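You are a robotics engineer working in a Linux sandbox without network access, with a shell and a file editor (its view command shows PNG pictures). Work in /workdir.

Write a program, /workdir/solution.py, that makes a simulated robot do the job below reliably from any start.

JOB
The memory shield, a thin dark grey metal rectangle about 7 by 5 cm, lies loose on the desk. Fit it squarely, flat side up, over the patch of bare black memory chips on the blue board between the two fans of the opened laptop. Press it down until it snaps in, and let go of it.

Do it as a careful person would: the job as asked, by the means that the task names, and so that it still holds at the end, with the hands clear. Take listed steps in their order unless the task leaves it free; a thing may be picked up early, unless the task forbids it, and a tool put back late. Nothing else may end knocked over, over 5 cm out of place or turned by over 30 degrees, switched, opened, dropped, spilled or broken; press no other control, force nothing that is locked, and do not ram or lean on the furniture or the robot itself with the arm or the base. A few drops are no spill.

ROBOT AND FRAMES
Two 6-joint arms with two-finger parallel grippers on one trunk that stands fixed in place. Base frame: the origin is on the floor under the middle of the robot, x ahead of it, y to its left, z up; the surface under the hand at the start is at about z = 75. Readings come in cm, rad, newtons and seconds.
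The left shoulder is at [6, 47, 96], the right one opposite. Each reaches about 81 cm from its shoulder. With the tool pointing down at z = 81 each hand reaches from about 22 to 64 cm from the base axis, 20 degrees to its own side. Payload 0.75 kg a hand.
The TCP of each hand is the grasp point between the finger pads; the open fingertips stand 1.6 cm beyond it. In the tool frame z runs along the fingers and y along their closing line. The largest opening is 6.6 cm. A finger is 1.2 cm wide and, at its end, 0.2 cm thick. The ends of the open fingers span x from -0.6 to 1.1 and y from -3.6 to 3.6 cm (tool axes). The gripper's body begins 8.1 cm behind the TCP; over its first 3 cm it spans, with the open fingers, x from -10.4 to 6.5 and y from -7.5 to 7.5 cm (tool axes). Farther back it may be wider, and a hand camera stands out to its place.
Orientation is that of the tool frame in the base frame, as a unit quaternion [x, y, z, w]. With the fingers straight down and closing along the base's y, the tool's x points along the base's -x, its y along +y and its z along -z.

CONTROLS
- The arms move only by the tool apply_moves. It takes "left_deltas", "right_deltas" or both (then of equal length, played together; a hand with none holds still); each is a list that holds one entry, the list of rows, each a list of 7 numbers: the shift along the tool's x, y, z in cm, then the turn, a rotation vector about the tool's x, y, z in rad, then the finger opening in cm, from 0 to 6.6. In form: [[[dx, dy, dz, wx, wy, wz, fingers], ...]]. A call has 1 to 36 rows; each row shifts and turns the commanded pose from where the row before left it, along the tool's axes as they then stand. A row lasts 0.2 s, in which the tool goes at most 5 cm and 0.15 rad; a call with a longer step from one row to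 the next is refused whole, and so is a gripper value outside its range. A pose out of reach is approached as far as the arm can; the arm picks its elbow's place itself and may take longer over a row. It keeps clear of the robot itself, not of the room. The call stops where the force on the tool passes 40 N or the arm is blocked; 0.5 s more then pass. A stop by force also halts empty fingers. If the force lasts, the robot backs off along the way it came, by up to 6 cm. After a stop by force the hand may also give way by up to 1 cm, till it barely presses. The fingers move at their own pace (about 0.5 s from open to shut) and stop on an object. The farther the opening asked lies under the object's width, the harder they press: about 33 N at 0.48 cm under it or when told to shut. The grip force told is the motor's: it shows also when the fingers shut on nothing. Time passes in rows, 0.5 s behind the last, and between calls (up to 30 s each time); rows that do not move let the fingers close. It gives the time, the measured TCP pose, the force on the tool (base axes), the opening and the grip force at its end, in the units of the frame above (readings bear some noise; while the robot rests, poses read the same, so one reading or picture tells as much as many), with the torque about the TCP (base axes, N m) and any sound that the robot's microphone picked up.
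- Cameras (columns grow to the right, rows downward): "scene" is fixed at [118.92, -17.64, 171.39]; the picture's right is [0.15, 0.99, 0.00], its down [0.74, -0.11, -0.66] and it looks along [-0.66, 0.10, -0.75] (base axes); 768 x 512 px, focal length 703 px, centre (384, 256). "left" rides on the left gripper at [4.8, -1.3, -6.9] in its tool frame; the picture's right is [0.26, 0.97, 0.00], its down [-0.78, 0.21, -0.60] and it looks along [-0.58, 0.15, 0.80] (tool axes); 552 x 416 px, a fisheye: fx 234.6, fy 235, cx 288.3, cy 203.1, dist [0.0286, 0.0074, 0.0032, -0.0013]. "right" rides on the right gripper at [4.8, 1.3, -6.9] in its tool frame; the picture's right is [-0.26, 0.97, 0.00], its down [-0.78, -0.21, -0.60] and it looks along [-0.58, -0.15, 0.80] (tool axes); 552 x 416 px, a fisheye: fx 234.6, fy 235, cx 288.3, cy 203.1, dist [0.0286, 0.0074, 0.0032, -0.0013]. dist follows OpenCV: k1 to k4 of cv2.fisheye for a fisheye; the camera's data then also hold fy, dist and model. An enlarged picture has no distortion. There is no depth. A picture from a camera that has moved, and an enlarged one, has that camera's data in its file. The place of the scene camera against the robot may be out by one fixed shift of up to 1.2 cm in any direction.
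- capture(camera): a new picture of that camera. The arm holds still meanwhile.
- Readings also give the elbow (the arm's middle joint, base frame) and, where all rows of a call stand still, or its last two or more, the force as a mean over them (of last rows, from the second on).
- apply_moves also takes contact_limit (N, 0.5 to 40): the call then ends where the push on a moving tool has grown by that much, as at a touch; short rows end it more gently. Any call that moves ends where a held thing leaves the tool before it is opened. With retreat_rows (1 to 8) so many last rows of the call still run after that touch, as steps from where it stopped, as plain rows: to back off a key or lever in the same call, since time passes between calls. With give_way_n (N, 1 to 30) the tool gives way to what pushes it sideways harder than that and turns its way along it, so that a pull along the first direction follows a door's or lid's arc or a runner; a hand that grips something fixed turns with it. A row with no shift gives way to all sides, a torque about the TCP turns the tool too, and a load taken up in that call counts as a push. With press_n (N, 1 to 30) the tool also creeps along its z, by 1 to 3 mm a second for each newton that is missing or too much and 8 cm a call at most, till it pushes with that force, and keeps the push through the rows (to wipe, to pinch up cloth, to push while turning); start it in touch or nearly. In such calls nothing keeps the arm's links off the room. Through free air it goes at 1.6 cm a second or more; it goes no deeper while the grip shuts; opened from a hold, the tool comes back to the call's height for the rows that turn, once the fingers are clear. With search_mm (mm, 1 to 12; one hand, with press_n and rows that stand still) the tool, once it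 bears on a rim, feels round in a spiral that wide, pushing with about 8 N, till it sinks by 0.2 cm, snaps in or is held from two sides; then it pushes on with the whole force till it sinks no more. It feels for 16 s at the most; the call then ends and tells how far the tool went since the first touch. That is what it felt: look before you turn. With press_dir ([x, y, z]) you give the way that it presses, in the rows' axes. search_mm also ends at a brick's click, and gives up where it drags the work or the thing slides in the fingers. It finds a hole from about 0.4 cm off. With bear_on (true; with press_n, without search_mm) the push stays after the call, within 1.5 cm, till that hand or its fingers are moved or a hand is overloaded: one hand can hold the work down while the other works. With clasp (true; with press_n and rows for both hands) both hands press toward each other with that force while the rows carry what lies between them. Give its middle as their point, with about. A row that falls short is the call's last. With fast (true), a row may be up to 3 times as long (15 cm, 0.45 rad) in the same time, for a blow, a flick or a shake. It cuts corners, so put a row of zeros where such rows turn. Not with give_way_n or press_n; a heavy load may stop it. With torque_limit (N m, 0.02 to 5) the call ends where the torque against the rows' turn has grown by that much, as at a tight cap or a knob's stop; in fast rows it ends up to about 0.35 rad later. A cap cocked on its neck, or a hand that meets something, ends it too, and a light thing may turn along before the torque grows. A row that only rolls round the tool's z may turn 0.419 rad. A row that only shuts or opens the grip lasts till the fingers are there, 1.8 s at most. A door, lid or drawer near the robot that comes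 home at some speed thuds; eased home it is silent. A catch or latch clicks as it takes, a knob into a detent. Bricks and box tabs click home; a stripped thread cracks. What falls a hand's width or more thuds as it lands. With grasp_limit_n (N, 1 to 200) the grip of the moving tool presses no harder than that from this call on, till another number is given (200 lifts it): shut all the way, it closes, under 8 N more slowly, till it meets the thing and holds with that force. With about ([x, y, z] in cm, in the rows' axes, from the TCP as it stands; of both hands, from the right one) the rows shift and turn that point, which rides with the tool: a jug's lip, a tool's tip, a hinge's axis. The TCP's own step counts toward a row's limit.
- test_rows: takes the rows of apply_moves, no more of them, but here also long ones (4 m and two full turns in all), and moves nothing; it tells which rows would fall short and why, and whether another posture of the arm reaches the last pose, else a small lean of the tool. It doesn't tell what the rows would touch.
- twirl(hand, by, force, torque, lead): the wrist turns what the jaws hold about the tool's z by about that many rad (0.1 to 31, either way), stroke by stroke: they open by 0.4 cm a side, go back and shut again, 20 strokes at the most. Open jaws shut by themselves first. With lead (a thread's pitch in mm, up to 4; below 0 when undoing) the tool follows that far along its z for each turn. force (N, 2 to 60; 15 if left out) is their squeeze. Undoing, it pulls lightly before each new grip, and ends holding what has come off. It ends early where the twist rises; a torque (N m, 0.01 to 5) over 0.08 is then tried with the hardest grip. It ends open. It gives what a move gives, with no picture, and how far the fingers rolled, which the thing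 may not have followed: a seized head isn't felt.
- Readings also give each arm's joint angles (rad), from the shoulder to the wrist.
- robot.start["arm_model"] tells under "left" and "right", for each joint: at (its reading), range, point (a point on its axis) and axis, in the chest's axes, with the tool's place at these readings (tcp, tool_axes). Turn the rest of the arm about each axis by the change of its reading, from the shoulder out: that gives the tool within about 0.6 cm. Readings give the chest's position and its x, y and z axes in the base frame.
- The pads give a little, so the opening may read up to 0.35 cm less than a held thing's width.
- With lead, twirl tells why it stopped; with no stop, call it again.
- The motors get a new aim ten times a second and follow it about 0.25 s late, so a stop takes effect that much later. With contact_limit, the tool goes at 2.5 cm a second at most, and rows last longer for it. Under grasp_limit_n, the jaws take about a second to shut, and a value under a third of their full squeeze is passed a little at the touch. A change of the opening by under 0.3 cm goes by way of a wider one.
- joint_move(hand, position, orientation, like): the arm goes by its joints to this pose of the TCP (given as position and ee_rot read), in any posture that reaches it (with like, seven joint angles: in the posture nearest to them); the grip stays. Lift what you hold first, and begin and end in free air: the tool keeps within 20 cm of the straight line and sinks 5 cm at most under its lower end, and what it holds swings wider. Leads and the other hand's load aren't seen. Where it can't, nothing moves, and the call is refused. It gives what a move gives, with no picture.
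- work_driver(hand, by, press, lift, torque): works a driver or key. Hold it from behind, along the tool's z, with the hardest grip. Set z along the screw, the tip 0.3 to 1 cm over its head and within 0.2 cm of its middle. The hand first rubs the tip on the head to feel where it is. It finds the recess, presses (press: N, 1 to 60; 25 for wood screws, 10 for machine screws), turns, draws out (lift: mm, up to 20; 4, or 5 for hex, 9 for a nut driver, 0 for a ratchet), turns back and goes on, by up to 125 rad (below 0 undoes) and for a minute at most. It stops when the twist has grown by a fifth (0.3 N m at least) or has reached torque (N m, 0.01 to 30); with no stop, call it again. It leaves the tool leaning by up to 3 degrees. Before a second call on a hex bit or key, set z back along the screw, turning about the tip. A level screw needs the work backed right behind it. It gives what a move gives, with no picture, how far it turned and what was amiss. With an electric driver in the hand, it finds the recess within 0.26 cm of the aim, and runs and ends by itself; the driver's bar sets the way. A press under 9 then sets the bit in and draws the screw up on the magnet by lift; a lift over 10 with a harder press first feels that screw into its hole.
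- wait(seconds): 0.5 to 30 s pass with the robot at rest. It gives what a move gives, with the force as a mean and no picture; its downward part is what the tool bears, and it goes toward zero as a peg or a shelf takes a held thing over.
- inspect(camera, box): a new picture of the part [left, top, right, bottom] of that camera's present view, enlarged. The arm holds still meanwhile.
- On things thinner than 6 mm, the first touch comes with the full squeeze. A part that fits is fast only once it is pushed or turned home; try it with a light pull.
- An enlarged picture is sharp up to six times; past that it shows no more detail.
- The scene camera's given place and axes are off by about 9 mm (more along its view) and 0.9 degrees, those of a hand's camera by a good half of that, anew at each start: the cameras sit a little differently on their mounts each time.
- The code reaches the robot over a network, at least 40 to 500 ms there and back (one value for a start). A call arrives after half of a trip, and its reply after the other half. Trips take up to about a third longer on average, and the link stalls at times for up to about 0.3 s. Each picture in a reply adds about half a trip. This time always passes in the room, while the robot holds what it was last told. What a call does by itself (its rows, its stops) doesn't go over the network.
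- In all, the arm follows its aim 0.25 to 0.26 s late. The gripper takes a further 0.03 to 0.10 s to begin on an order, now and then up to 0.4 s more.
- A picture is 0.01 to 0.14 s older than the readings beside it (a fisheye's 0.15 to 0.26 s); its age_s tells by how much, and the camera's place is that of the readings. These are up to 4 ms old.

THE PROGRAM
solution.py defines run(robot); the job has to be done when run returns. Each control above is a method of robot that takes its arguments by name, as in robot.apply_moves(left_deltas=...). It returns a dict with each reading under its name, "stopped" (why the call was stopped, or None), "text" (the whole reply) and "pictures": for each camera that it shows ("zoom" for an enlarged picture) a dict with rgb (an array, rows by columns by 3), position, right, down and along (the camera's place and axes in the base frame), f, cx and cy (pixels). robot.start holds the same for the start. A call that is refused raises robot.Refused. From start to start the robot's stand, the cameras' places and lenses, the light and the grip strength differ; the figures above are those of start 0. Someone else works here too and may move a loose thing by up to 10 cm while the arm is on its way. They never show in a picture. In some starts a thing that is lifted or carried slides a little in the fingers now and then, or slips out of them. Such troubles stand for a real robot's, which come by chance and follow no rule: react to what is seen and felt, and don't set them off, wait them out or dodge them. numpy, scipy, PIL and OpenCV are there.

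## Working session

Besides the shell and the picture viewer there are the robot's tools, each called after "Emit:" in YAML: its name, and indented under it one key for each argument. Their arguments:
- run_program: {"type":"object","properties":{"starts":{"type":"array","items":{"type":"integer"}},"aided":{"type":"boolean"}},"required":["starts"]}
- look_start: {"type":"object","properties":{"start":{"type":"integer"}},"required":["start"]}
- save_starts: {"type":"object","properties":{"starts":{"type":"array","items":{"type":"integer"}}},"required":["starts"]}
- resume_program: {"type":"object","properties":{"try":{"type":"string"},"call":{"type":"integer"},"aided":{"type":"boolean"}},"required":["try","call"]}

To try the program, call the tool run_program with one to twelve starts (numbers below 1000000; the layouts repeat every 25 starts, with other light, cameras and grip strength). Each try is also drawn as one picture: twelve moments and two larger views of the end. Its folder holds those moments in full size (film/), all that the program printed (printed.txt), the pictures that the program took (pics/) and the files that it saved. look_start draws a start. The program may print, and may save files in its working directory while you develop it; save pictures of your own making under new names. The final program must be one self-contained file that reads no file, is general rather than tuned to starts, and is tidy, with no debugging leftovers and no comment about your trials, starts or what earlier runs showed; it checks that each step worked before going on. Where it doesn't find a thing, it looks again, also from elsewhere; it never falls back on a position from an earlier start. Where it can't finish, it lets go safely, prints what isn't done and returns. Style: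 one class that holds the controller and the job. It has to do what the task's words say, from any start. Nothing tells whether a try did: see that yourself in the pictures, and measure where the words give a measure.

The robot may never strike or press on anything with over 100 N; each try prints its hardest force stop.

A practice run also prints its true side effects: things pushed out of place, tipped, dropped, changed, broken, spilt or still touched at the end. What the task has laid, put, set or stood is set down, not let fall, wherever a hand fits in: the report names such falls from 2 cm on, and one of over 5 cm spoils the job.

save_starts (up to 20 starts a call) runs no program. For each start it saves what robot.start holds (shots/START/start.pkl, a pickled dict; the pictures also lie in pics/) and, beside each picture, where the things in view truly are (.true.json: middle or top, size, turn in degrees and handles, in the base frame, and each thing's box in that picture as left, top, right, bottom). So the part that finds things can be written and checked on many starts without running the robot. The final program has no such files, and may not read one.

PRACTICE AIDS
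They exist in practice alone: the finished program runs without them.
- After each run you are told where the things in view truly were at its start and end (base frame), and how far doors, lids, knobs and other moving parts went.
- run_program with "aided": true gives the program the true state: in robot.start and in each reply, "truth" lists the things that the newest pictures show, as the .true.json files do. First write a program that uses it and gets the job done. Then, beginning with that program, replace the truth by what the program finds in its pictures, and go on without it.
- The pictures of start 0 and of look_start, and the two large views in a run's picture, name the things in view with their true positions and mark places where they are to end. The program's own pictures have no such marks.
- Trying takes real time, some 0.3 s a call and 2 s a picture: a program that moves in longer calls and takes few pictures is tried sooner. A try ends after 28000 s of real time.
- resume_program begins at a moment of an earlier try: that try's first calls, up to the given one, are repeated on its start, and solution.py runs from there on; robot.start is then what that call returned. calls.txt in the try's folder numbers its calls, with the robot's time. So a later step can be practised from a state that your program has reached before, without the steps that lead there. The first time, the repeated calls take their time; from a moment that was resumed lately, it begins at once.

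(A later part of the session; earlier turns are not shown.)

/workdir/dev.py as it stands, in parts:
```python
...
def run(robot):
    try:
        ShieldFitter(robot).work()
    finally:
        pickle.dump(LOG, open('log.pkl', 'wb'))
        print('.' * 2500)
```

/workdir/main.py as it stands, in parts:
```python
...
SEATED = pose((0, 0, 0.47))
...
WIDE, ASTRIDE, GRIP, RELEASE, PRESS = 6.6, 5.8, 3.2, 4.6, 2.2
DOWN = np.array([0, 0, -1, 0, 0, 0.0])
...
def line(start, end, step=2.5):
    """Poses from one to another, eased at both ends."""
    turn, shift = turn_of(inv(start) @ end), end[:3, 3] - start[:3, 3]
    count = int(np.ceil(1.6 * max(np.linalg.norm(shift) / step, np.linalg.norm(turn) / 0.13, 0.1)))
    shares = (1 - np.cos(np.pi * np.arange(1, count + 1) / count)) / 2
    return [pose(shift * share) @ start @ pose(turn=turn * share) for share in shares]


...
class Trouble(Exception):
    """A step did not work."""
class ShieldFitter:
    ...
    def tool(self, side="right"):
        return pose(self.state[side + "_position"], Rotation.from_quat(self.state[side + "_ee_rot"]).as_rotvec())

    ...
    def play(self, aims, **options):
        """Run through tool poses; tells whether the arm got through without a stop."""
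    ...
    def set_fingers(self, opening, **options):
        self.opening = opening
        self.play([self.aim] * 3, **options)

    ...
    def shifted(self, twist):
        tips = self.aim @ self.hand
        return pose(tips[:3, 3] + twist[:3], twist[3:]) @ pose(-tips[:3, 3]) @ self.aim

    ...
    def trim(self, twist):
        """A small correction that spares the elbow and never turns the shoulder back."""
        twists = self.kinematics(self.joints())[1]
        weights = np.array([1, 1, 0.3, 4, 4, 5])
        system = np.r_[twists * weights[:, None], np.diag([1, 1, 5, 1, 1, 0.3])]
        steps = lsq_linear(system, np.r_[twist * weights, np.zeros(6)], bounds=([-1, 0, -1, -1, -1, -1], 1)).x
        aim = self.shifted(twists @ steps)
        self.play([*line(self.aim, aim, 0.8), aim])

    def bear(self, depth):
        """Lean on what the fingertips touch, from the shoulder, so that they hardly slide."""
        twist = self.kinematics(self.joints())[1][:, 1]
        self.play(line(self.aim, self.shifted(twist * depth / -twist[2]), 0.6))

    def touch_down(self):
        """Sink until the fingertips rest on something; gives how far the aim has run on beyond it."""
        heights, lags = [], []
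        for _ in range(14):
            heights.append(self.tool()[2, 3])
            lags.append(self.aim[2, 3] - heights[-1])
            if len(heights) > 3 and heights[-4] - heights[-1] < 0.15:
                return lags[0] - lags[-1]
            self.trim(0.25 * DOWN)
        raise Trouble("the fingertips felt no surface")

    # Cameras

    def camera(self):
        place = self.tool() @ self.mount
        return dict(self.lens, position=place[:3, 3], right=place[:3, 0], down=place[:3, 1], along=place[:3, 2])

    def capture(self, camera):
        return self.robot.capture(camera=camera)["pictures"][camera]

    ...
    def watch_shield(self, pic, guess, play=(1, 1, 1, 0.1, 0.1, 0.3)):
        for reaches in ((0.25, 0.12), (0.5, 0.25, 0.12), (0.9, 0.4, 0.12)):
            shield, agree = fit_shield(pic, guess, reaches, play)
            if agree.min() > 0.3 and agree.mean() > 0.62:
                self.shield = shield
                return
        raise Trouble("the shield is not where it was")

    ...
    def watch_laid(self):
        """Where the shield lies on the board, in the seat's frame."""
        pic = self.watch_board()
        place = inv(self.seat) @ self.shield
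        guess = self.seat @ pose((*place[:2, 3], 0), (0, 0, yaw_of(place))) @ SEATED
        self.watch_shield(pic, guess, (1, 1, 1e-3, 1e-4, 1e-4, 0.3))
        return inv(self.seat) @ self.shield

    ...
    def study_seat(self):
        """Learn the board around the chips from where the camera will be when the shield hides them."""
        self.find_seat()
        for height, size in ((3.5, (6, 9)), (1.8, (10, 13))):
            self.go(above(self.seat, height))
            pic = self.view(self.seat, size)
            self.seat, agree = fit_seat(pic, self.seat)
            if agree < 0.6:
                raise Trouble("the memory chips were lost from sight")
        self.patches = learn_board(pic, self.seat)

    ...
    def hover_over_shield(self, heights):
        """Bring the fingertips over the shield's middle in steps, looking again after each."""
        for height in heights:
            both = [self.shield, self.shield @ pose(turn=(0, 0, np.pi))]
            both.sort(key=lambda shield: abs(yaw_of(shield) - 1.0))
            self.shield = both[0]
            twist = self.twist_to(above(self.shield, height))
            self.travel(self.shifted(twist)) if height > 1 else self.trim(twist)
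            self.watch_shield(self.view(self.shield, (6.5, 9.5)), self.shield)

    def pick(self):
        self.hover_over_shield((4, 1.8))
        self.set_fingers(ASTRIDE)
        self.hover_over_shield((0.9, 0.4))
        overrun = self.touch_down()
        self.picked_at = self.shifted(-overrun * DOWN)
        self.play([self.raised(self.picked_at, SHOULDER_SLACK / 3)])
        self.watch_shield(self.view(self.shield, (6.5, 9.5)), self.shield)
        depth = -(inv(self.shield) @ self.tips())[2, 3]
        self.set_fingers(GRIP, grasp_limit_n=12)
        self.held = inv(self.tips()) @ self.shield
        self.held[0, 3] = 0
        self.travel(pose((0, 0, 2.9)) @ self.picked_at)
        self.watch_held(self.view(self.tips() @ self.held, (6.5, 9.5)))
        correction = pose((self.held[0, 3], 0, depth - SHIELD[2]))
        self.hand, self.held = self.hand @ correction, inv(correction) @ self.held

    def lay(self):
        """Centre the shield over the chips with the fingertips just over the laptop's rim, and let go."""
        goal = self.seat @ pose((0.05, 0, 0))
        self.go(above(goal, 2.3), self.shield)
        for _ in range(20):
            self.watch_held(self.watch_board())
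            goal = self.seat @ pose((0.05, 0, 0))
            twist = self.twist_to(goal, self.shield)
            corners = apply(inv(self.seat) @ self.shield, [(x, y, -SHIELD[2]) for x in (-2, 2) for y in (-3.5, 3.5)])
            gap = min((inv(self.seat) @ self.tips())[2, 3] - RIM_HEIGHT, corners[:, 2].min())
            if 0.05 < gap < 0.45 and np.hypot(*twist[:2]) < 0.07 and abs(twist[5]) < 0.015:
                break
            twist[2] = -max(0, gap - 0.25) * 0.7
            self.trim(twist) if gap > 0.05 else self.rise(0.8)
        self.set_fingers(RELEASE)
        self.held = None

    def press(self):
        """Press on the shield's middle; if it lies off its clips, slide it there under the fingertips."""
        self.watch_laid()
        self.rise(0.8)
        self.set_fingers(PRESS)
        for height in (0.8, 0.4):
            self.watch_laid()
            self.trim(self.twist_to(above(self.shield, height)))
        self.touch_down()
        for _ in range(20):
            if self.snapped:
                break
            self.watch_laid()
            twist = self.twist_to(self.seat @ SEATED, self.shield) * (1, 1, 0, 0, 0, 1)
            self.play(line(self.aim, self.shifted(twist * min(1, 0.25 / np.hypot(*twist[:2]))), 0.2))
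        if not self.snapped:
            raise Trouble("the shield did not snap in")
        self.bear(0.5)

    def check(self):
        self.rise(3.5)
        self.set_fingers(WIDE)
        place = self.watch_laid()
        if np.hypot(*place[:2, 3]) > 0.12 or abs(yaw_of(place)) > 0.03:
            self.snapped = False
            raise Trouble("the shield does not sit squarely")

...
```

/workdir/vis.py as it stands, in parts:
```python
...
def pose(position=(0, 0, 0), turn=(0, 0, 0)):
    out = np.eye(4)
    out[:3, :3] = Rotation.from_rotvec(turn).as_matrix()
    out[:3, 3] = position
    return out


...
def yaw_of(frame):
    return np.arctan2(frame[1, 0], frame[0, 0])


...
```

View /workdir/v/a.png

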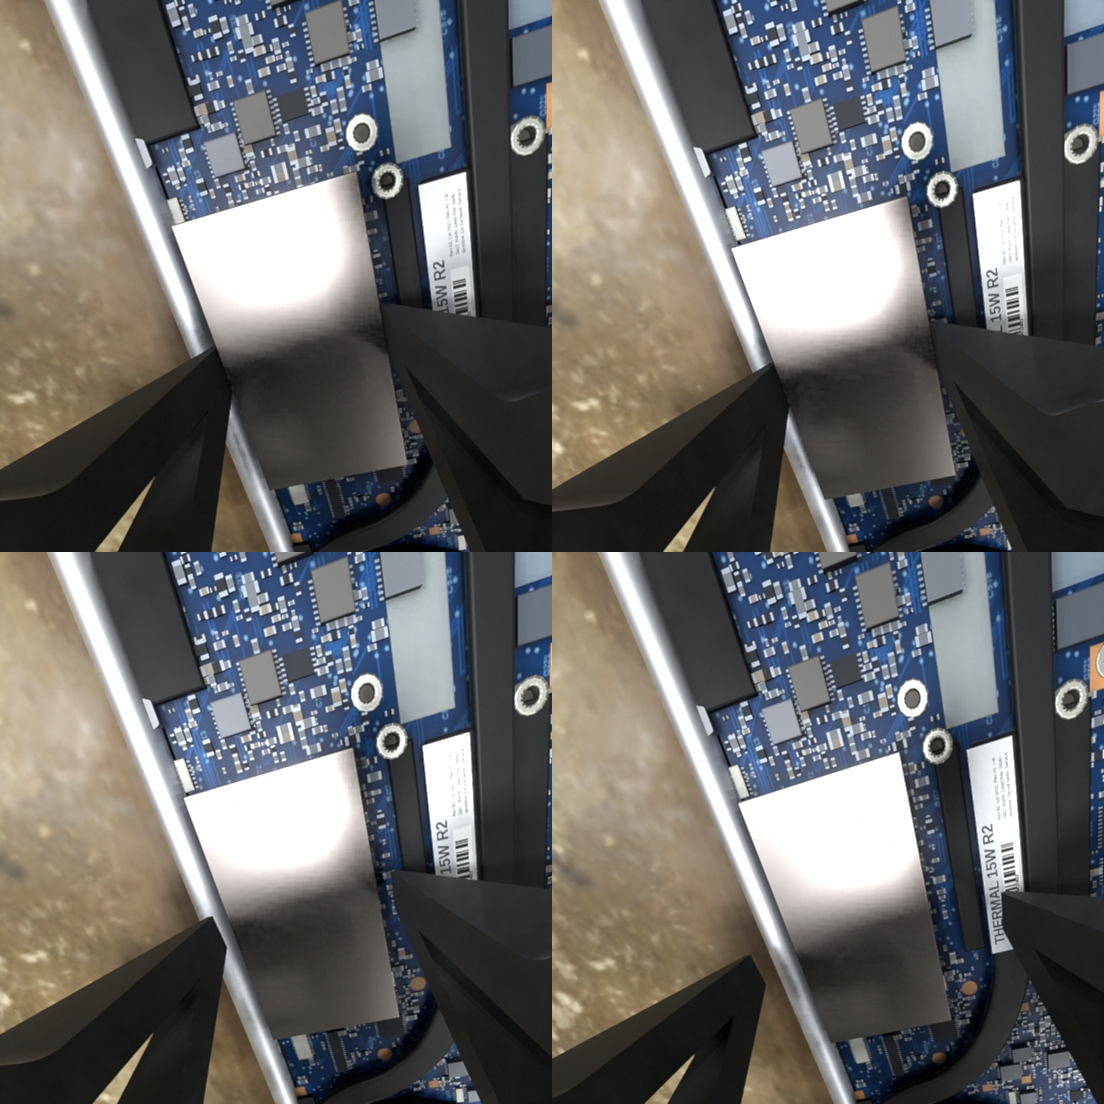

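```bash
cd /workdir && python3 - <<'E'
s=open('main.py').read()
s=s.replace('''        guess = self.seat @ pose((*place[:2, 3], 0), (0, 0, yaw_of(place))) @ SEATED
        self.watch_shield(pic, guess, (1, 1, 1e-3, 1e-4, 1e-4, 0.3))''','''        guess = self.seat @ pose((*place[:2, 3], 0.1), (0, 0, yaw_of(place))) @ SEATED
        self.watch_shield(pic, guess, (1, 1, 0.1, 1e-3, 1e-3, 0.3))''')
s=s.replace("np.hypot(*twist[:2]) < 0.07","np.hypot(*twist[:2]) < 0.085")
s=s.replace("if np.hypot(*place[:2, 3]) > 0.12 or abs(yaw_of(place)) > 0.03:","if np.hypot(*place[:2, 3]) > 0.1 or place[2, 3] > SEATED[2, 3] + 0.1 or abs(yaw_of(place)) > 0.03:")
open('main.py','w').write(s)
E
sed -i "s/print('.' \* 2500)/print(' ' * 2500 + 'end')/" dev.py; cat vis.py main.py dev.py > solution.py
```

```text
(no output)
```

Emit:
run_program:
  starts: [0,1,3,4,5,6]

```text
start 0: the program ran to its end; ended at 115 s after 69 calls; force stops 0; side effects: none; picture: runs/016_start0/film.png
truly, at the start (base frame, cm): opened laptop middle [56.9, -7.0, 76.1], turned 90.0 degrees; memory shield middle [40.0, -7.0, 75.2], turned -90.0 degrees; right laptop fan middle [50.0, 5.7, 76.4], turned to -0.0 degrees (shut 0.0, open 360.0); left laptop fan middle [50.1, -15.8, 76.4], turned to -0.0 degrees (shut 0.0, open 360.0); wireless card middle [54.1, -16.7, 76.2], turned 90.0 degrees; opened laptop's lid middle [57.0, -7.0, 75.2], turned to -0.0 degrees (shut 0.0, open 130.0); touchpad module middle [63.8, -5.1, 76.0], turned 90.0 degrees; laptop battery middle [44.7, -44.4, 75.3], turned -166.0 degrees
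truly, at the end (base frame, cm): opened laptop middle [56.9, -7.0, 76.1], turned 90.0 degrees; left laptop fan middle [50.1, -15.8, 76.4], turned to 0.0 degrees (shut 0.0, open 360.0); wireless card middle [54.1, -16.7, 76.2], turned 90.0 degrees; memory shield middle [48.7, -6.0, 76.3], turned -89.0 degrees; opened laptop's lid middle [57.0, -7.0, 75.2], turned to -0.0 degrees (shut 0.0, open 130.0); tiny screw middle [60.3, -9.4, 75.9], turned 90.0 degrees; right laptop fan middle [50.0, 5.7, 76.4], turned to 0.0 degrees (shut 0.0, open 360.0); tiny screw middle [60.3, -0.7, 75.9], turned 90.0 degrees; touchpad module middle [63.8, -5.1, 76.0], turned 90.0 degrees; tiny screw middle [67.4, -9.4, 75.9], turned 90.0 degrees; laptop battery middle [44.7, -44.4, 75.3], turned -166.0 degrees; drive's plug middle [49.7, -52.1, 75.4], turned -180.0 degrees; precision screwdriver middle [80.0, -11.5, 75.9], turned -90.0 degrees; grey parts tray middle [74.4, -39.5, 75.9], turned -90.0 degrees; drive lead middle [60.1, -52.2, 75.4]; screwdriver's swivel cap middle [80.0, -4.3, 75.9], turned to -0.0 degrees (shut 0.0, open 360.0)
truly, parts that move: right laptop fan turns from 0 (shut) to 360 (open) degrees: -0 at the start, -0 to -0 on the way, 0 at the end; left laptop fan turns from 0 (shut) to 360 (open) degrees: -0 at the start, -0 to -0 on the way, 0 at the end; opened laptop's lid turns from 0 (shut) to 130 (open) degrees: -0 at the start, -0 to -0 on the way, -0 at the end; screwdriver's swivel cap turns from 0 (shut) to 360 (open) degrees: -0 at the start, -0 to -0 on the way, -0 at the end
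                                                                                                                                                                                                                                                                                                                                                                                                                                                                                                                                                                                                                                                                                                                                                                                                                                                                                                                                                                                                                                                                                                                                                                                                                                                                                                                                                                                                                                                                                                                                                                                                                                                                                                                                                                                                                                                                                                                                                                                                                                                                                                                                                                                                                                                                                                                                                                                                                                                                                                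                                                                                                end

start 1: the program ran to its end; ended at 101 s after 78 calls; force stops 0; side effects: none; picture: runs/016_start1/film.png
truly, at the start (base frame, cm): opened laptop middle [46.9, -2.0, 76.1], turned 90.0 degrees; right laptop fan middle [40.0, 10.7, 76.4], turned to -0.0 degrees (shut 0.0, open 360.0); memory shield middle [30.0, -2.0, 75.2], turned -90.0 degrees; left laptop fan middle [40.1, -10.8, 76.4], turned to -0.0 degrees (shut 0.0, open 360.0); wireless card middle [44.1, -11.7, 76.2], turned 90.0 degrees; opened laptop's lid middle [47.0, -2.0, 75.2], turned to -0.0 degrees (shut 0.0, open 130.0); touchpad module middle [53.8, -0.1, 76.0], turned 90.0 degrees; laptop battery middle [34.7, -39.4, 75.3], turned -166.0 degrees; drive's plug middle [39.7, -47.1, 75.4], turned -180.0 degrees
truly, at the end (base frame, cm): opened laptop middle [46.9, -2.0, 76.1], turned 90.0 degrees; left laptop fan middle [40.1, -10.8, 76.4], turned to 0.0 degrees (shut 0.0, open 360.0); wireless card middle [44.1, -11.7, 76.2], turned 90.0 degrees; memory shield middle [38.7, -1.0, 76.3], turned -90.0 degrees; opened laptop's lid middle [47.0, -2.0, 75.2], turned to -0.0 degrees (shut 0.0, open 130.0); tiny screw middle [50.3, -4.4, 75.9], turned 90.0 degrees; right laptop fan middle [40.0, 10.7, 76.4], turned to 0.0 degrees (shut 0.0, open 360.0); touchpad module middle [53.9, -0.1, 76.0], turned 90.0 degrees; tiny screw middle [57.4, -4.4, 75.9], turned 90.0 degrees; laptop battery middle [34.7, -39.4, 75.3], turned -166.0 degrees; drive's plug middle [39.7, -47.1, 75.4], turned -180.0 degrees; precision screwdriver middle [70.0, -6.5, 75.9], turned -90.0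 degrees; grey parts tray middle [64.4, -34.5, 75.9], turned -90.0 degrees; drive lead middle [50.1, -47.2, 75.4]; USB cable middle [53.7, -47.2, 76.8]; adapter's barrel plug middle [45.3, -53.1, 78.5], turned 0.0 degrees
truly, parts that move: right laptop fan turns from 0 (shut) to 360 (open) degrees: -0 at the start, -0 to -0 on the way, 0 at the end; left laptop fan turns from 0 (shut) to 360 (open) degrees: -0 at the start, -0 to -0 on the way, 0 at the end; opened laptop's lid turns from 0 (shut) to 130 (open) degrees: -0 at the start, -0 to -0 on the way, -0 at the end
                                                                                                                                                                                                                                                                                                                                                                                                                                                                                                                                                                                                                                                                                                                                                                                                                                                                                                                                                                                                                                                                                                                                                                                                                                                                                                                                                                                                                                                                                                                                                                                                                                                                                                                                                                                                                                                                                        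                                                                                                                                                                                                                                                                                                                                                                                                                                                                                                                                                                                                                                                                                                        end

start 3: the program ran to its end; ended at 110 s after 78 calls; force stops 0; side effects: none; picture: runs/016_start3/film.png
truly, at the start (base frame, cm): opened laptop middle [56.9, -7.0, 76.1], turned 90.0 degrees; left laptop fan middle [50.1, -15.8, 76.4], turned to -0.0 degrees (shut 0.0, open 360.0); memory shield middle [40.0, -7.0, 75.2], turned -90.0 degrees; right laptop fan middle [50.0, 5.7, 76.4], turned to -0.0 degrees (shut 0.0, open 360.0); wireless card middle [54.1, -16.7, 76.2], turned 90.0 degrees; laptop battery middle [44.7, -44.4, 75.3], turned -166.0 degrees; opened laptop's lid middle [57.0, -7.0, 75.2], turned to -0.0 degrees (shut 0.0, open 130.0); touchpad module middle [63.8, -5.1, 76.0], turned 90.0 degrees; drive's plug middle [49.7, -52.1, 75.4], turned -180.0 degrees
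truly, at the end (base frame, cm): opened laptop middle [56.9, -7.0, 76.1], turned 90.0 degrees; left laptop fan middle [50.1, -15.8, 76.4], turned to 0.0 degrees (shut 0.0, open 360.0); wireless card middle [54.1, -16.7, 76.2], turned 90.0 degrees; memory shield middle [48.7, -6.0, 76.3], turned -90.0 degrees; opened laptop's lid middle [57.0, -7.0, 75.2], turned to -0.0 degrees (shut 0.0, open 130.0); tiny screw middle [60.3, -9.4, 75.9], turned 90.0 degrees; right laptop fan middle [50.0, 5.7, 76.4], turned to 0.0 degrees (shut 0.0, open 360.0); touchpad module middle [63.8, -5.1, 76.0], turned 90.0 degrees; tiny screw middle [67.4, -9.4, 75.9], turned 90.0 degrees; laptop battery middle [44.7, -44.4, 75.3], turned -166.0 degrees; drive's plug middle [49.7, -52.1, 75.4], turned -180.0 degrees; precision screwdriver middle [80.0, -11.5, 75.9], turned -90.0 degrees; grey parts tray middle [74.4, -39.5, 75.9], turned -90.0 degrees; drive lead middle [60.1, -52.2, 75.4]; USB cable middle [63.7, -52.3, 76.8]
truly, parts that move: left laptop fan turns from 0 (shut) to 360 (open) degrees: -0 at the start, -0 to -0 on the way, 0 at the end; right laptop fan turns from 0 (shut) to 360 (open) degrees: -0 at the start, -0 to -0 on the way, 0 at the end; opened laptop's lid turns from 0 (shut) to 130 (open) degrees: -0 at the start, -0 to -0 on the way, -0 at the end
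                                                                                                                                                                                                                                                                                                                                                                                                                                                                                                                                                                                                                                                                                                                                                                                                                                                                                                                                                                                                                                                                                                                                                                                                                                                                                                                                                                                                                                                                                                                                                                                                                                                                                                                                                                                                                                                                                                                                                                                                                                                                                                                                                                                                                                                                                                                                                                                                                                                                                                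                                                                                                end

start 4: the program ran to its end; ended at 89 s after 63 calls; force stops 0; side effects: none; picture: runs/016_start4/film.png
truly, at the start (base frame, cm): opened laptop middle [46.9, -2.0, 76.1], turned 90.0 degrees; left laptop fan middle [40.1, -10.8, 76.4], turned to -0.0 degrees (shut 0.0, open 360.0); wireless card middle [44.1, -11.7, 76.2], turned 90.0 degrees; right laptop fan middle [40.0, 10.7, 76.4], turned to -0.0 degrees (shut 0.0, open 360.0); laptop battery middle [34.7, -39.4, 75.3], turned -166.0 degrees; memory shield middle [30.0, -2.0, 75.2], turned -90.0 degrees; opened laptop's lid middle [47.0, -2.0, 75.2], turned to -0.0 degrees (shut 0.0, open 130.0); drive's plug middle [39.7, -47.1, 75.4], turned -180.0 degrees; drive lead middle [50.1, -47.2, 75.4]; USB cable middle [53.7, -47.2, 76.8]; touchpad module middle [53.8, -0.1, 76.0], turned 90.0 degrees; grey parts tray middle [64.4, -34.5, 75.9], turned -90.0 degrees; adapter's barrel plug middle [45.4, -53.1, 78.5], turned 0.0 degrees; USB plug middle [64.7, -41.6, 75.3], turned -8.0 degrees; portable hard drive middle [63.5, -46.4, 76.1], turned -91.0 degrees; adapter lead middle [34.6, -58.7, 78.5]
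truly, at the end (base frame, cm): opened laptop middle [46.9, -2.0, 76.1], turned 90.0 degrees; left laptop fan middle [40.1, -10.8, 76.4], turned to -0.0 degrees (shut 0.0, open 360.0); memory shield middle [38.7, -1.0, 76.3], turned -90.0 degrees; wireless card middle [44.1, -11.7, 76.2], turned 90.0 degrees; opened laptop's lid middle [47.0, -2.0, 75.2], turned to -0.0 degrees (shut 0.0, open 130.0); tiny screw middle [50.3, -4.4, 75.9], turned 90.0 degrees; right laptop fan middle [40.0, 10.7, 76.4], turned to -0.0 degrees (shut 0.0, open 360.0); tiny screw middle [50.3, 4.3, 75.9], turned 90.0 degrees; touchpad module middle [53.8, -0.1, 76.0], turned 90.0 degrees; tiny screw middle [57.4, -4.4, 75.9], turned 90.0 degrees; laptop battery middle [34.7, -39.4, 75.3], turned -166.0 degrees; drive's plug middle [39.7, -47.1, 75.4], turned -180.0 degrees; precision screwdriver middle [70.0, -6.5, 75.9], turned -90.0 degrees; grey parts tray middle [64.4, -34.5, 75.9], turned -90.0 degrees; drive lead middle [50.1, -47.2, 75.4]; USB cable middle [53.7, -47.2, 76.8]
truly, parts that move: left laptop fan turns from 0 (shut) to 360 (open) degrees: -0 at the start, -0 to -0 on the way, -0 at the end; right laptop fan turns from 0 (shut) to 360 (open) degrees: -0 at the start, -0 to -0 on the way, -0 at the end; opened laptop's lid turns from 0 (shut) to 130 (open) degrees: -0 at the start, -0 to -0 on the way, -0 at the end
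                                                                                                                                                                                                                                                                                                                                                                                                                                                                                                                                                                                                                                                                                                                                                                                                                                                                                                                                                                                                                                                                                                                                                                                                                                                                                                                                                                                                                                                                                                                                                                                                                                                                                                                                                                                                                                                                                                                                                                                                                                                                                                                                                                                                                                                                                                                                                                                                                                                                                                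                                                                                                end

start 5: the program ran to its end; ended at 106 s after 67 calls; force stops 0; side effects: none; picture: runs/016_start5/film.png
truly, at the start (base frame, cm): opened laptop middle [51.9, -2.0, 76.1], turned 90.0 degrees; right laptop fan middle [45.0, 10.7, 76.4], turned to -0.0 degrees (shut 0.0, open 360.0); memory shield middle [35.0, -2.0, 75.2], turned -90.0 degrees; left laptop fan middle [45.1, -10.8, 76.4], turned to -0.0 degrees (shut 0.0, open 360.0); wireless card middle [49.1, -11.7, 76.2], turned 90.0 degrees; laptop battery middle [39.7, -39.4, 75.3], turned -166.0 degrees; opened laptop's lid middle [52.0, -2.0, 75.2], turned to -0.0 degrees (shut 0.0, open 130.0); drive's plug middle [44.7, -47.1, 75.4], turned -180.0 degrees; touchpad module middle [58.8, -0.1, 76.0], turned 90.0 degrees; drive lead middle [55.1, -47.2, 75.4]; adapter's barrel plug middle [50.4, -53.1, 78.5], turned 0.0 degrees; USB cable middle [58.7, -47.2, 76.8]; grey parts tray middle [69.4, -34.5, 75.9], turned -90.0 degrees; adapter lead middle [39.6, -58.7, 78.5]; USB plug middle [69.7, -41.6, 75.3], turned -8.0 degrees; portable hard drive middle [68.5, -46.4, 76.1], turned -91.0 degrees
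truly, at the end (base frame, cm): opened laptop middle [51.9, -2.0, 76.1], turned 90.0 degrees; left laptop fan middle [45.1, -10.8, 76.4], turned to -0.0 degrees (shut 0.0, open 360.0); wireless card middle [49.1, -11.7, 76.2], turned 90.0 degrees; memory shield middle [43.7, -1.0, 76.3], turned -90.0 degrees; opened laptop's lid middle [52.0, -2.0, 75.2], turned to -0.0 degrees (shut 0.0, open 130.0); tiny screw middle [55.3, -4.4, 75.9], turned 90.0 degrees; right laptop fan middle [45.0, 10.7, 76.4], turned to -0.0 degrees (shut 0.0, open 360.0); tiny screw middle [55.3, 4.3, 75.9], turned 90.0 degrees; touchpad module middle [58.9, -0.1, 76.0], turned 90.0 degrees; tiny screw middle [62.4, -4.4, 75.9], turned 90.0 degrees; laptop battery middle [39.7, -39.4, 75.3], turned -166.0 degrees; drive's plug middle [44.7, -47.1, 75.4], turned -180.0 degrees; precision screwdriver middle [75.0, -6.5, 75.9], turned -90.0 degrees; grey parts tray middle [69.4, -34.5, 75.9], turned -90.0 degrees; drive lead middle [55.1, -47.2, 75.4]; USB cable middle [58.7, -47.2, 76.8]
truly, parts that move: right laptop fan turns from 0 (shut) to 360 (open) degrees: -0 at the start, -0 to -0 on the way, -0 at the end; left laptop fan turns from 0 (shut) to 360 (open) degrees: -0 at the start, -0 to -0 on the way, -0 at the end; opened laptop's lid turns from 0 (shut) to 130 (open) degrees: -0 at the start, -0 to -0 on the way, -0 at the end
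                                                                                                                                                                                                                                                                                                                                                                                                                                                                                                                                                                                                                                                                                                                                                                                                                                                                                                                                                                                                                                                                                                                                                                                                                                                                                                                                                                                                                                                                                                                                                                                                                                                                                                                                                                                                                                                                                                                                                                                                                                                                                                                                                                                                                                                                                                                                                                                                                                                                                                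                                                                                                end

start 6: the program ran to its end; ended at 90 s after 68 calls; force stops 0; side effects: none; picture: runs/016_start6/film.png
truly, at the start (base frame, cm): opened laptop middle [56.9, -7.0, 76.1], turned 90.0 degrees; laptop battery middle [44.7, -44.4, 75.3], turned -166.0 degrees; left laptop fan middle [50.1, -15.8, 76.4], turned to -0.0 degrees (shut 0.0, open 360.0); wireless card middle [54.1, -16.7, 76.2], turned 90.0 degrees; drive's plug middle [49.7, -52.1, 75.4], turned -180.0 degrees; right laptop fan middle [50.0, 5.7, 76.4], turned to -0.0 degrees (shut 0.0, open 360.0); memory shield middle [40.0, -7.0, 75.2], turned -90.0 degrees; drive lead middle [60.1, -52.2, 75.4]; opened laptop's lid middle [57.0, -7.0, 75.2], turned to -0.0 degrees (shut 0.0, open 130.0); adapter's barrel plug middle [55.3, -58.1, 78.5], turned 0.0 degrees; USB cable middle [63.7, -52.3, 76.8]; grey parts tray middle [74.4, -39.5, 75.9], turned -90.0 degrees; adapter lead middle [44.6, -63.7, 78.5]; touchpad module middle [63.8, -5.1, 76.0], turned 90.0 degrees; USB plug middle [74.7, -46.6, 75.3], turned -8.0 degrees; portable hard drive middle [73.5, -51.4, 76.1], turned -91.0 degrees
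truly, at the end (base frame, cm): opened laptop middle [56.9, -7.0, 76.1], turned 90.0 degrees; left laptop fan middle [50.1, -15.8, 76.4], turned to -0.0 degrees (shut 0.0, open 360.0); wireless card middle [54.1, -16.7, 76.2], turned 90.0 degrees; memory shield middle [48.7, -6.0, 76.3], turned -89.0 degrees; opened laptop's lid middle [57.0, -7.0, 75.2], turned to -0.0 degrees (shut 0.0, open 130.0); tiny screw middle [60.3, -9.4, 75.9], turned 90.0 degrees; right laptop fan middle [50.0, 5.7, 76.4], turned to -0.0 degrees (shut 0.0, open 360.0); tiny screw middle [60.3, -0.7, 75.9], turned 90.0 degrees; touchpad module middle [63.8, -5.1, 76.0], turned 90.0 degrees; tiny screw middle [67.4, -9.4, 75.9], turned 90.0 degrees; laptop battery middle [44.7, -44.4, 75.3], turned -166.0 degrees; drive's plug middle [49.7, -52.1, 75.4], turned -180.0 degrees; precision screwdriver middle [80.0, -11.5, 75.9], turned -90.0 degrees; grey parts tray middle [74.4, -39.5, 75.9], turned -90.0 degrees; drive lead middle [60.1, -52.2, 75.4]; USB cable middle [63.7, -52.3, 76.8]
truly, parts that move: left laptop fan turns from 0 (shut) to 360 (open) degrees: -0 at the start, -0 to -0 on the way, -0 at the end; right laptop fan turns from 0 (shut) to 360 (open) degrees: -0 at the start, -0 to -0 on the way, -0 at the end; opened laptop's lid turns from 0 (shut) to 130 (open) degrees: -0 at the start, -0 to -0 on the way, -0 at the end; old laptop lid turns from 0 (shut) to 125 (open) degrees: -0 at the start, -0 to -0 on the way, -0 at the end
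                                                                                                                                                                                                                                                                                                                                                                                                                                                                                                                                                                                                                                                                                                                                                                                                                                                                                                                                                                                                                                                                                                                                                                                                                                                                                                                                                                                                                                                                                                                                                                                                                                                                                                                                                                                                                                                                                                                                                                                                                                                                                                                                                                                                                                                                                                                                                                                                                                                                                                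                                                                                                end
```

```bash
cd /workdir; for d in runs/016*; do echo $d; grep -E "Trying|snap|Not done|hand corr|stopped|reach|Error" $d/printed.txt | cut -c1-220; done
```

```text
runs/016_start0
  hand corr [ 0.02 -0.   -1.2 ][ 0. -0.  0.]
   t99.9 n2 lag [-0.25 -0.14 -0.89] at [49.24, -7.68, 78.76] F [-2.2, -2.4, 5.8] w 2.29 0.4 ['heard: snap']
The shield is snapped in over the memory chips.
runs/016_start1
  hand corr [0.25 0.   0.29][ 0. -0.  0.]
   t88.2 n2 lag [-0.25 -0.17 -0.81] at [38.7, -1.2, 78.42] F [-0.4, -0.3, 6.1] w 2.22 0.1 ['heard: snap']
The shield is snapped in over the memory chips.
runs/016_start3
  hand corr [-0.17 -0.   -0.25][ 0. -0.  0.]
   t98.8 n2 lag [-0.1  -0.1  -0.74] at [48.77, -6.37, 78.27] F [-3.7, -3.2, 6.4] w 2.19 0.1 ['heard: snap']
The shield is snapped in over the memory chips.
runs/016_start4
  hand corr [-0.23 -0.    0.4 ][ 0. -0.  0.]
   t76.0 n2 lag [-0.3  -0.   -0.61] at [38.75, -0.75, 78.37] F [-4.7, -6.5, 5.5] w 2.17 0.0 ['heard: snap']
The shield is snapped in over the memory chips.
runs/016_start5
  hand corr [ 0.41  0.   -0.47][ 0. -0.  0.]
   t91.9 n2 lag [-0.24 -0.   -0.68] at [43.77, -1.39, 78.06] F [-5.1, -7.8, 5.4] w 2.18 0.2 ['heard: snap']
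The shield is snapped in over the memory chips.
runs/016_start6
  hand corr [ 0.42 -0.   -0.14][ 0. -0.  0.]
   t76.5 n2 lag [-0.23 -0.17 -0.69] at [48.9, -5.93, 77.89] F [-2.9, -3.1, 6.2] w 2.19 0.4 ['heard: snap']
The shield is snapped in over the memory chips.
```

```bash
cd /workdir && cp solution.py good1.py && cp main.py main1.py; cut -c1-190 runs/016_start0/printed.txt | grep -v "^     fit_board"
```

```text
== study_seat
     search_seat (0.74, '[46.9  -5.6  76.13][0. 0. 0.]')
   t10.2 n21 lag [ 0.24  0.02 -0.33] at [46.67, -6.21, 85.03] F [-17.5, -15.2, 1.5] w 6.61 0.2 
     search_seat (0.82, '[48.37 -6.82 76.13][0. 0. 3.]')
     fit_seat 0.98
   t14.2 n5 lag [ 0.28 -0.06 -0.28] at [49.03, -7.78, 80.42] F [-21.3, -14.9, 4.1] w 6.61 0.1 
     fit_seat 0.98
   t16.2 n2 lag [-0.03 -0.33 -0.76] at [49.27, -7.58, 79.4] F [4.4, 4.6, 5.9] w 6.61 0.1 
     fit_seat 0.89
  seat [48.78 -7.11 75.55][2.2 3.2 3.2] tips [0.25 0.26 2.32][ 0.7 -0.2  0.3] 211
== find_shield
   t19.8 n9 lag [ 0.03 -0.13 -0.32] at [49.21, -7.78, 80.65] F [-22.8, -17.2, 0.6] w 6.61 0.1 
   t23.5 n14 lag [-0.15 -0.08 -0.62] at [40.41, -10.44, 87.38] F [-3.6, -4.9, 3.7] w 6.61 0.0 
     search_shield [(0.5, '[39.37 -7.72 75.34][2.2 3.2 3.2]'), (0.2, '[ 26.61 -10.06  75.98][ -0.4   4.2 -77.7]'), (0.17, '[26.84 -6.01 76.12][ -0.6   4.2 -83.7]')]
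     search_shield [(0.31, '[39.54 -7.76 76.52][2.2 3.2 3.2]'), (0.2, '[27.51 -9.81 77.13][ -0.6   4.2 -83.7]'), (0.19, '[ 49.69 -15.54  75.65][ 3.2  2.3 42.2]')]
     fit_shield [1. 1. 1. 1.]
== pick
   t30.3 n6 lag [-0.02  0.07 -0.45] at [40.0, -9.03, 80.21] F [-8.2, -9.1, 4.3] w 6.61 0.0 
     fit_shield [0.   0.33 0.8  0.97]
     fit_shield [1. 1. 1. 1.]
  shield/seat [-8.76 -0.53 -1.19][-0.8  0.4 -1. ] tips/shield [-0.39 -0.2   3.82][0.2 0.  0.5] tipz 2.64
   t33.0 n3 lag [ 0.13  0.05 -0.43] at [40.22, -8.81, 78.16] F [-11.9, -11.5, 4.1] w 6.61 0.1 
     fit_shield [1. 1. 1. 1.]
  shield/seat [-8.61 -0.63 -1.15][-0.6  0.3 -1.1] tips/shield [-0.18  0.04  1.75][-0.4  0.3  0.2] tipz 0.6
   t35.3 n3 lag [ 0.06 -0.04 -0.44] at [40.29, -8.72, 78.17] F [-6.8, -7.8, 4.5] w 5.82 0.1 
   t36.9 n3 lag [-0.05 -0.28 -0.54] at [40.5, -8.62, 77.42] F [-8.7, -8.2, 4.6] w 5.82 0.0 
     fit_shield [1. 1. 1. 1.]
  shield/seat [-8.49 -0.69 -1.17][-0.7  0.4 -1.2] tips/shield [0.04 0.28 1.05][ 0.3 -0.3  0.1] tipz -0.13
   t39.0 n3 lag [-0.12 -0.41 -0.92] at [40.55, -8.77, 77.16] F [-7.8, -8.1, 8.4] w 5.81 0.8 
     fit_shield [1. 1. 1. 1.]
  shield/seat [-8.54 -0.66 -1.17][-0.7  0.5 -1.3] tips/shield [0.14 0.09 0.79][0.  0.1 0.1] tipz -0.38
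== touch_down
   t41.0 n2 lag [-0.13 -0.42 -1.17] at [40.56, -8.76, 77.16] F [-8.9, -9.3, 12.8] w 5.78 0.6 
   t42.4 n2 lag [-0.13 -0.42 -1.42] at [40.56, -8.76, 77.16] F [-9.8, -8.9, 15.9] w 5.78 0.5 
   t43.6 n2 lag [-0.14 -0.43 -1.67] at [40.57, -8.75, 77.16] F [-11.1, -10.4, 20.0] w 5.78 1.1 
   t44.7 n1 lag [ 0.13 -0.13  0.1 ] at [40.56, -8.76, 77.16] F [-1.0, 0.3, 2.9] w 5.77 1.5 
     fit_shield [1. 1. 1. 1.]
  shield/seat [-8.53 -0.67 -1.17][-0.6  0.4 -1.3] tips/shield [0.14 0.1  0.79][-0.   0.1  0.1] tipz -0.38
   t48.3 n3 lag [ 0.09 -0.11  0.11] at [40.6, -8.78, 77.15] F [5.8, 6.3, 1.3] w 3.86 9.7 
   t50.9 n8 lag [-0.01 -0.25 -0.58] at [40.44, -8.93, 79.72] F [-6.2, -5.9, 4.7] w 3.86 9.8 
     fit_shield [1. 1. 1. 1.]
  shield/seat [-8.65 -0.71  1.4 ][-0.9  0.5 -0.2] tips/shield [-0.01  0.08  0.77][ 0.   0.3 -0.7] tipz 2.17
  hand corr [ 0.02 -0.   -1.2 ][ 0. -0.  0.]
== lay
   t53.9 n7 lag [ 0.16 -0.22 -0.35] at [48.9, -7.8, 80.37] F [-22.2, -17.0, 1.7] w 3.86 9.5 
     fit_shield [1. 1. 1. 1.]
  shield/seat [-0.06 -0.04  2.52][-0.1 -0.5 -0.5] tips/shield [ 0.    0.07 -0.46][ 0.1  0.8 -0.8] tipz 2.06
   t57.2 n3 lag [ 0.13 -0.15 -0.4 ] at [49.04, -7.84, 79.5] F [-21.5, -15.3, 2.5] w 3.86 9.7 
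     fit_shield [1. 1. 1. 1.]
  shield/seat [ 0.17 -0.04  1.67][-0.2 -0.   0. ] tips/shield [-0.1  -0.01 -0.49][ 0.1  0.6 -0.8] tipz 1.18
   t60.0 n2 lag [-0.09 -0.18 -0.63] at [49.15, -7.78, 79.44] F [-3.0, -2.9, 4.6] w 3.86 10.4 
     fit_shield [1. 1. 1. 1.]
  shield/seat [ 0.18 -0.01  1.58][-0.1  0.2 -0. ] tips/shield [-0.01  0.05 -0.45][ 0.2  0.3 -0.8] tipz 1.13
   t62.8 n2 lag [-0.27 -0.22 -0.77] at [49.21, -7.72, 79.32] F [4.1, 3.2, 4.4] w 3.86 10.3 
     fit_shield [0.97 0.97 1.   1.  ]
  shield/seat [0.26 0.05 1.47][ 0.4  0.1 -0. ] tips/shield [-0.04  0.06 -0.47][-0.1  0.3 -0.8] tipz 1.0
   t65.6 n2 lag [-0.27 -0.12 -0.51] at [49.01, -7.86, 78.89] F [-7.0, -5.7, 3.1] w 3.86 9.8 
     fit_shield [1.   1.   1.   0.93]
  shield/seat [ 0.03 -0.09  1.  ][-0.4  0.7  0.1] tips/shield [-0.02  0.05 -0.47][ 0.3  0.2 -0.8] tipz 0.54
   t69.7 n8 lag [-0.12 -0.05 -0.45] at [48.86, -7.93, 79.63] F [-21.8, -17.5, 0.9] w 3.86 9.7 
     fit_shield [1. 1. 1. 1.]
  shield/seat [-0.1  -0.16  1.76][-0.5  0.4  0.1] tips/shield [-0.04  0.03 -0.46][-0.2  0.6 -0.8] tipz 1.3
   t72.5 n2 lag [-0.12 -0.05 -0.64] at [48.99, -7.78, 79.44] F [-10.7, -7.8, 3.7] w 3.86 10.2 
     fit_shield [0.97 1.   1.   1.  ]
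  shield/seat [ 0.02 -0.03  1.51][-0.8  0.2 -0.1] tips/shield [ 0.01  0.06 -0.39][ 0.3  0.4 -0.7] tipz 1.11
   t75.3 n2 lag [-0.09 -0.32 -0.68] at [49.0, -7.5, 79.22] F [3.4, 2.5, 4.7] w 3.86 9.6 
     fit_shield [0.97 1.   1.   0.93]
  shield/seat [0.03 0.27 1.35][-0.   0.4  0. ] tips/shield [ 0.01  0.07 -0.44][ 0.4  0.2 -0.8] tipz 0.92
   t78.2 n2 lag [-0.07 -0.34 -0.57] at [49.02, -7.73, 79.0] F [-1.9, -0.1, 3.2] w 3.86 9.9 
     fit_shield [1.   1.   1.   0.97]
  shield/seat [0.03 0.03 1.13][0.  0.5 0.5] tips/shield [-0.    0.07 -0.46][ 0.2  0.2 -0.8] tipz 0.66
   t81.1 n3 lag [-0.08 -0.3  -0.5 ] at [49.03, -7.77, 78.93] F [-6.5, -4.8, 2.9] w 4.61 0.1 
== press
     fit_shield [1. 1. 1. 1.]
  shield/seat [0.03 0.02 0.6 ][0.1 0.  0.6] tips/shield [0.01 0.03 0.01][ 0.2  0.8 -0.9] tipz 0.61
   t85.2 n8 lag [-0.01 -0.22 -0.44] at [48.96, -7.85, 79.67] F [-21.8, -16.9, 1.0] w 4.61 0.2 
   t87.8 n3 lag [-0.03 -0.16 -0.38] at [48.98, -7.91, 79.61] F [-2.4, -0.8, 2.6] w 2.22 0.1 
     fit_shield [0.73 0.7  1.   0.87]
  shield/seat [0.03 0.01 0.61][ 0.  -0.   0.7] tips/shield [-0.04 -0.14  0.65][-0.2  1.  -1.1] tipz 1.26
   t90.7 n2 lag [-0.03 -0.03 -0.25] at [49.0, -7.9, 79.57] F [-13.6, -10.8, 2.3] w 2.22 0.1 
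     fit_shield [0.7  0.73 1.   0.9 ]
  shield/seat [0.03 0.01 0.61][0.  0.  0.6] tips/shield [-0.04 -0.1   0.61][-0.2  0.9 -0.2] tipz 1.22
   t93.6 n2 lag [-0.18 -0.07 -0.43] at [49.17, -7.75, 79.55] F [3.2, 1.0, 3.3] w 2.22 0.1 
== touch_down
   t94.8 n2 lag [-0.23 -0.12 -0.55] at [49.22, -7.7, 79.42] F [0.7, 0.7, 5.1] w 2.22 0.2 
   t96.1 n2 lag [-0.26 -0.16 -0.77] at [49.25, -7.66, 79.39] F [1.0, -0.1, 4.8] w 2.22 0.1 
   t97.4 n2 lag [-0.25 -0.11 -0.71] at [49.24, -7.71, 79.08] F [-0.4, -0.8, 6.0] w 2.22 0.1 
   t98.7 n2 lag [-0.25 -0.13 -0.75] at [49.24, -7.69, 78.87] F [-1.8, -2.6, 5.3] w 2.22 0.1 
   t99.9 n2 lag [-0.25 -0.14 -0.89] at [49.24, -7.68, 78.76] F [-2.2, -2.4, 5.8] w 2.29 0.4 ['heard: snap']
   t101.2 n2 lag [-0.25 -0.15 -1.1 ] at [49.25, -7.67, 78.73] F [-6.6, -6.5, 8.3] w 2.29 0.8 
   t102.5 n2 lag [-0.26 -0.16 -1.34] at [49.26, -7.66, 78.72] F [-9.1, -8.8, 11.1] w 2.28 1.2 
   t103.8 n2 lag [-0.34 -0.21 -1.6 ] at [49.34, -7.6, 78.73] F [-22.6, -18.0, 12.0] w 2.29 1.9 
   t105.1 n2 lag [-0.49 -0.33 -2.08] at [49.37, -7.58, 78.71] F [4.4, 0.7, 19.6] w 2.3 2.7 
== check
   t107.9 n10 lag [-0.14 -0.04 -0.43] at [49.02, -7.87, 80.56] F [-19.4, -15.3, 2.5] w 2.25 0.0 
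   t109.6 n3 lag [-0.11 -0.09 -0.38] at [48.99, -7.82, 80.51] F [-10.8, -8.1, 2.1] w 6.62 0.0 
     fit_shield [1.   1.   1.   0.97]
  shield/seat [0.01 0.02 0.51][-0.  -0.   0.7] tips/shield [-0.01 -0.    1.68][-0.5  0.6 -0.1] tipz 2.18
The shield is snapped in over the memory chips.
   t115.2 n16 lag [-0.15 -0.25 -0.79] at [43.03, -17.66, 90.92] F [-1.9, -0.3, 4.5] w 6.62 0.1 
                                                                                                                                                                                              
```

View /workdir/runs/016_start0/film.png

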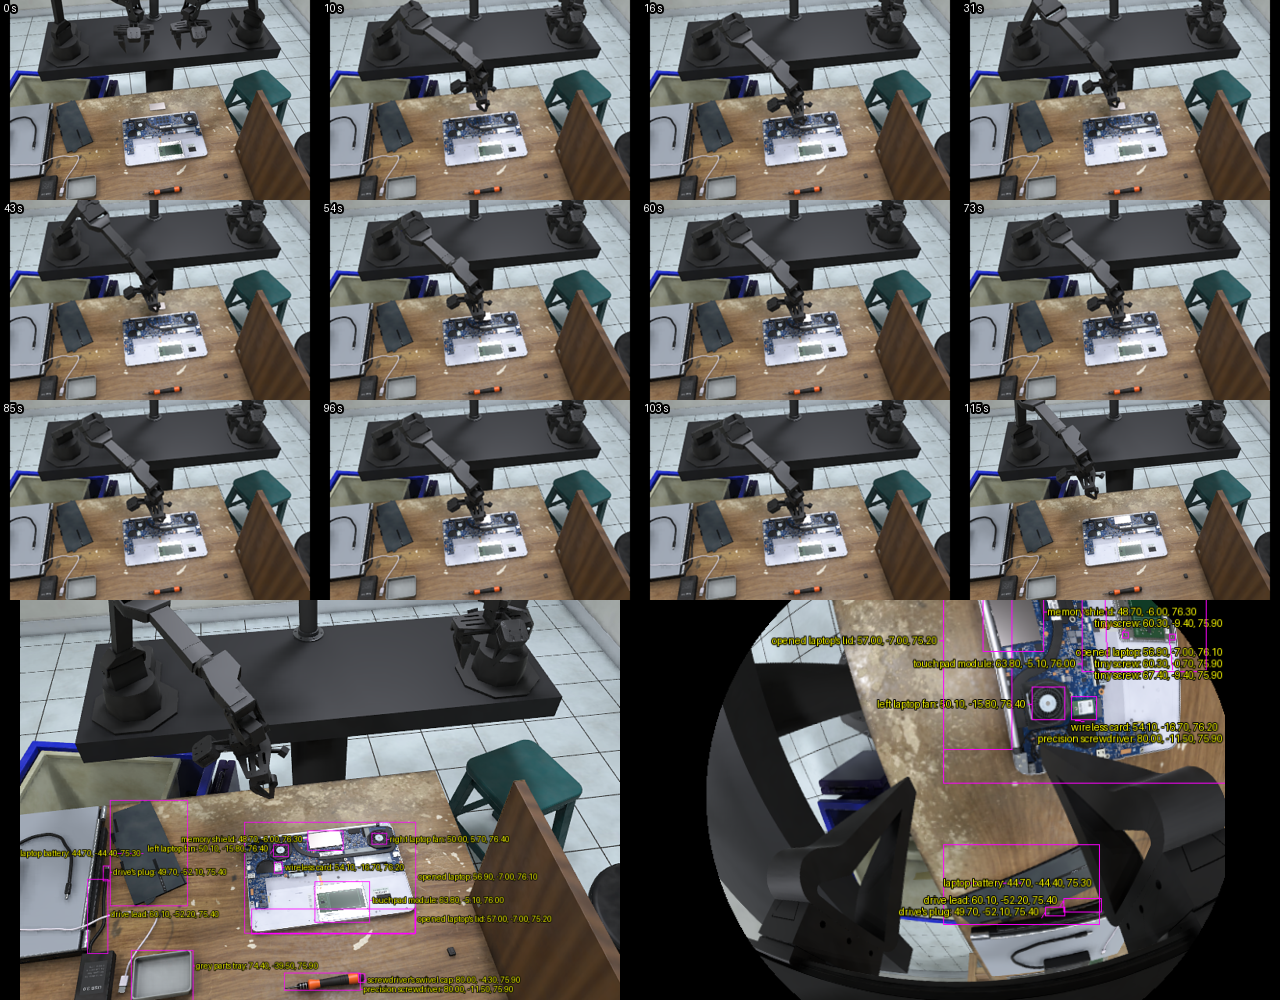

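```bash
cd /workdir && python3 - <<'E'
s=open('main.py').read()
def rep(a,b):
    global s
    assert s.count(a)==1,a
    s=s.replace(a,b)
rep("        self.play([*line(self.aim, aim, 0.8), aim])\n","        return self.play([*line(self.aim, aim, 0.8), aim])\n")
a=s.index('    def touch_down'); b=s.index('    # Cameras')
s=s[:a]+'''    def touch_down(self):
        """Sink until the fingertips press on something; gives the aim at which they first touched it."""
        heights, aims = [], []
        for _ in range(22):
            heights.append(self.tool()[2, 3])
            aims.append(self.aim)
            if len(heights) > 4 and heights[-5] - heights[-1] < 0.15:
                return aims[-5]
            if not self.trim(0.25 * DOWN):
                return self.aim
        raise Trouble("the fingertips felt no surface")

'''+s[b:]
rep("((3.5, (6, 9)), (1.8, (10, 13)))","((4.5, (6, 9)), (2.5, (10, 13)))")
rep('''        self.hover_over_shield((4, 1.8))
        self.set_fingers(ASTRIDE)
        self.hover_over_shield((0.9, 0.4))
        overrun = self.touch_down()
        self.picked_at = self.shifted(-overrun * DOWN)
''','''        self.hover_over_shield((4.5, 2.3))
        self.set_fingers(ASTRIDE)
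        self.hover_over_shield((1.5,))
        self.picked_at = self.touch_down()
''')
rep("if height > 1 else","if height > 2 else")
rep("abs(twist[5]) < 0.015","abs(twist[5]) < 0.009")
rep("        self.bear(0.5)\n","        self.bear(0.2)\n")
open('main.py','w').write(s)
E
cat vis.py main.py dev.py > solution.py; cat > summ.sh <<'E'
for d in runs/$1*; do echo "$d: $(grep -E 'Trying|snap|Not done|hand corr|stopped|reach|Error|heard' $d/printed.txt | sed -E 's/ +t([0-9.]+) n.*\[(.heard|.stop|.right|.the)/ t\1 \2/' | cut -c1-200 | tr '\n' '|') last $(grep shield/seat $d/printed.txt | tail -1 | cut -c14-56) lay-steps $(sed -n '/== lay/,/== press/p' $d/printed.txt | grep -c fit_board)"; done
E
```

```text
(no output)
```

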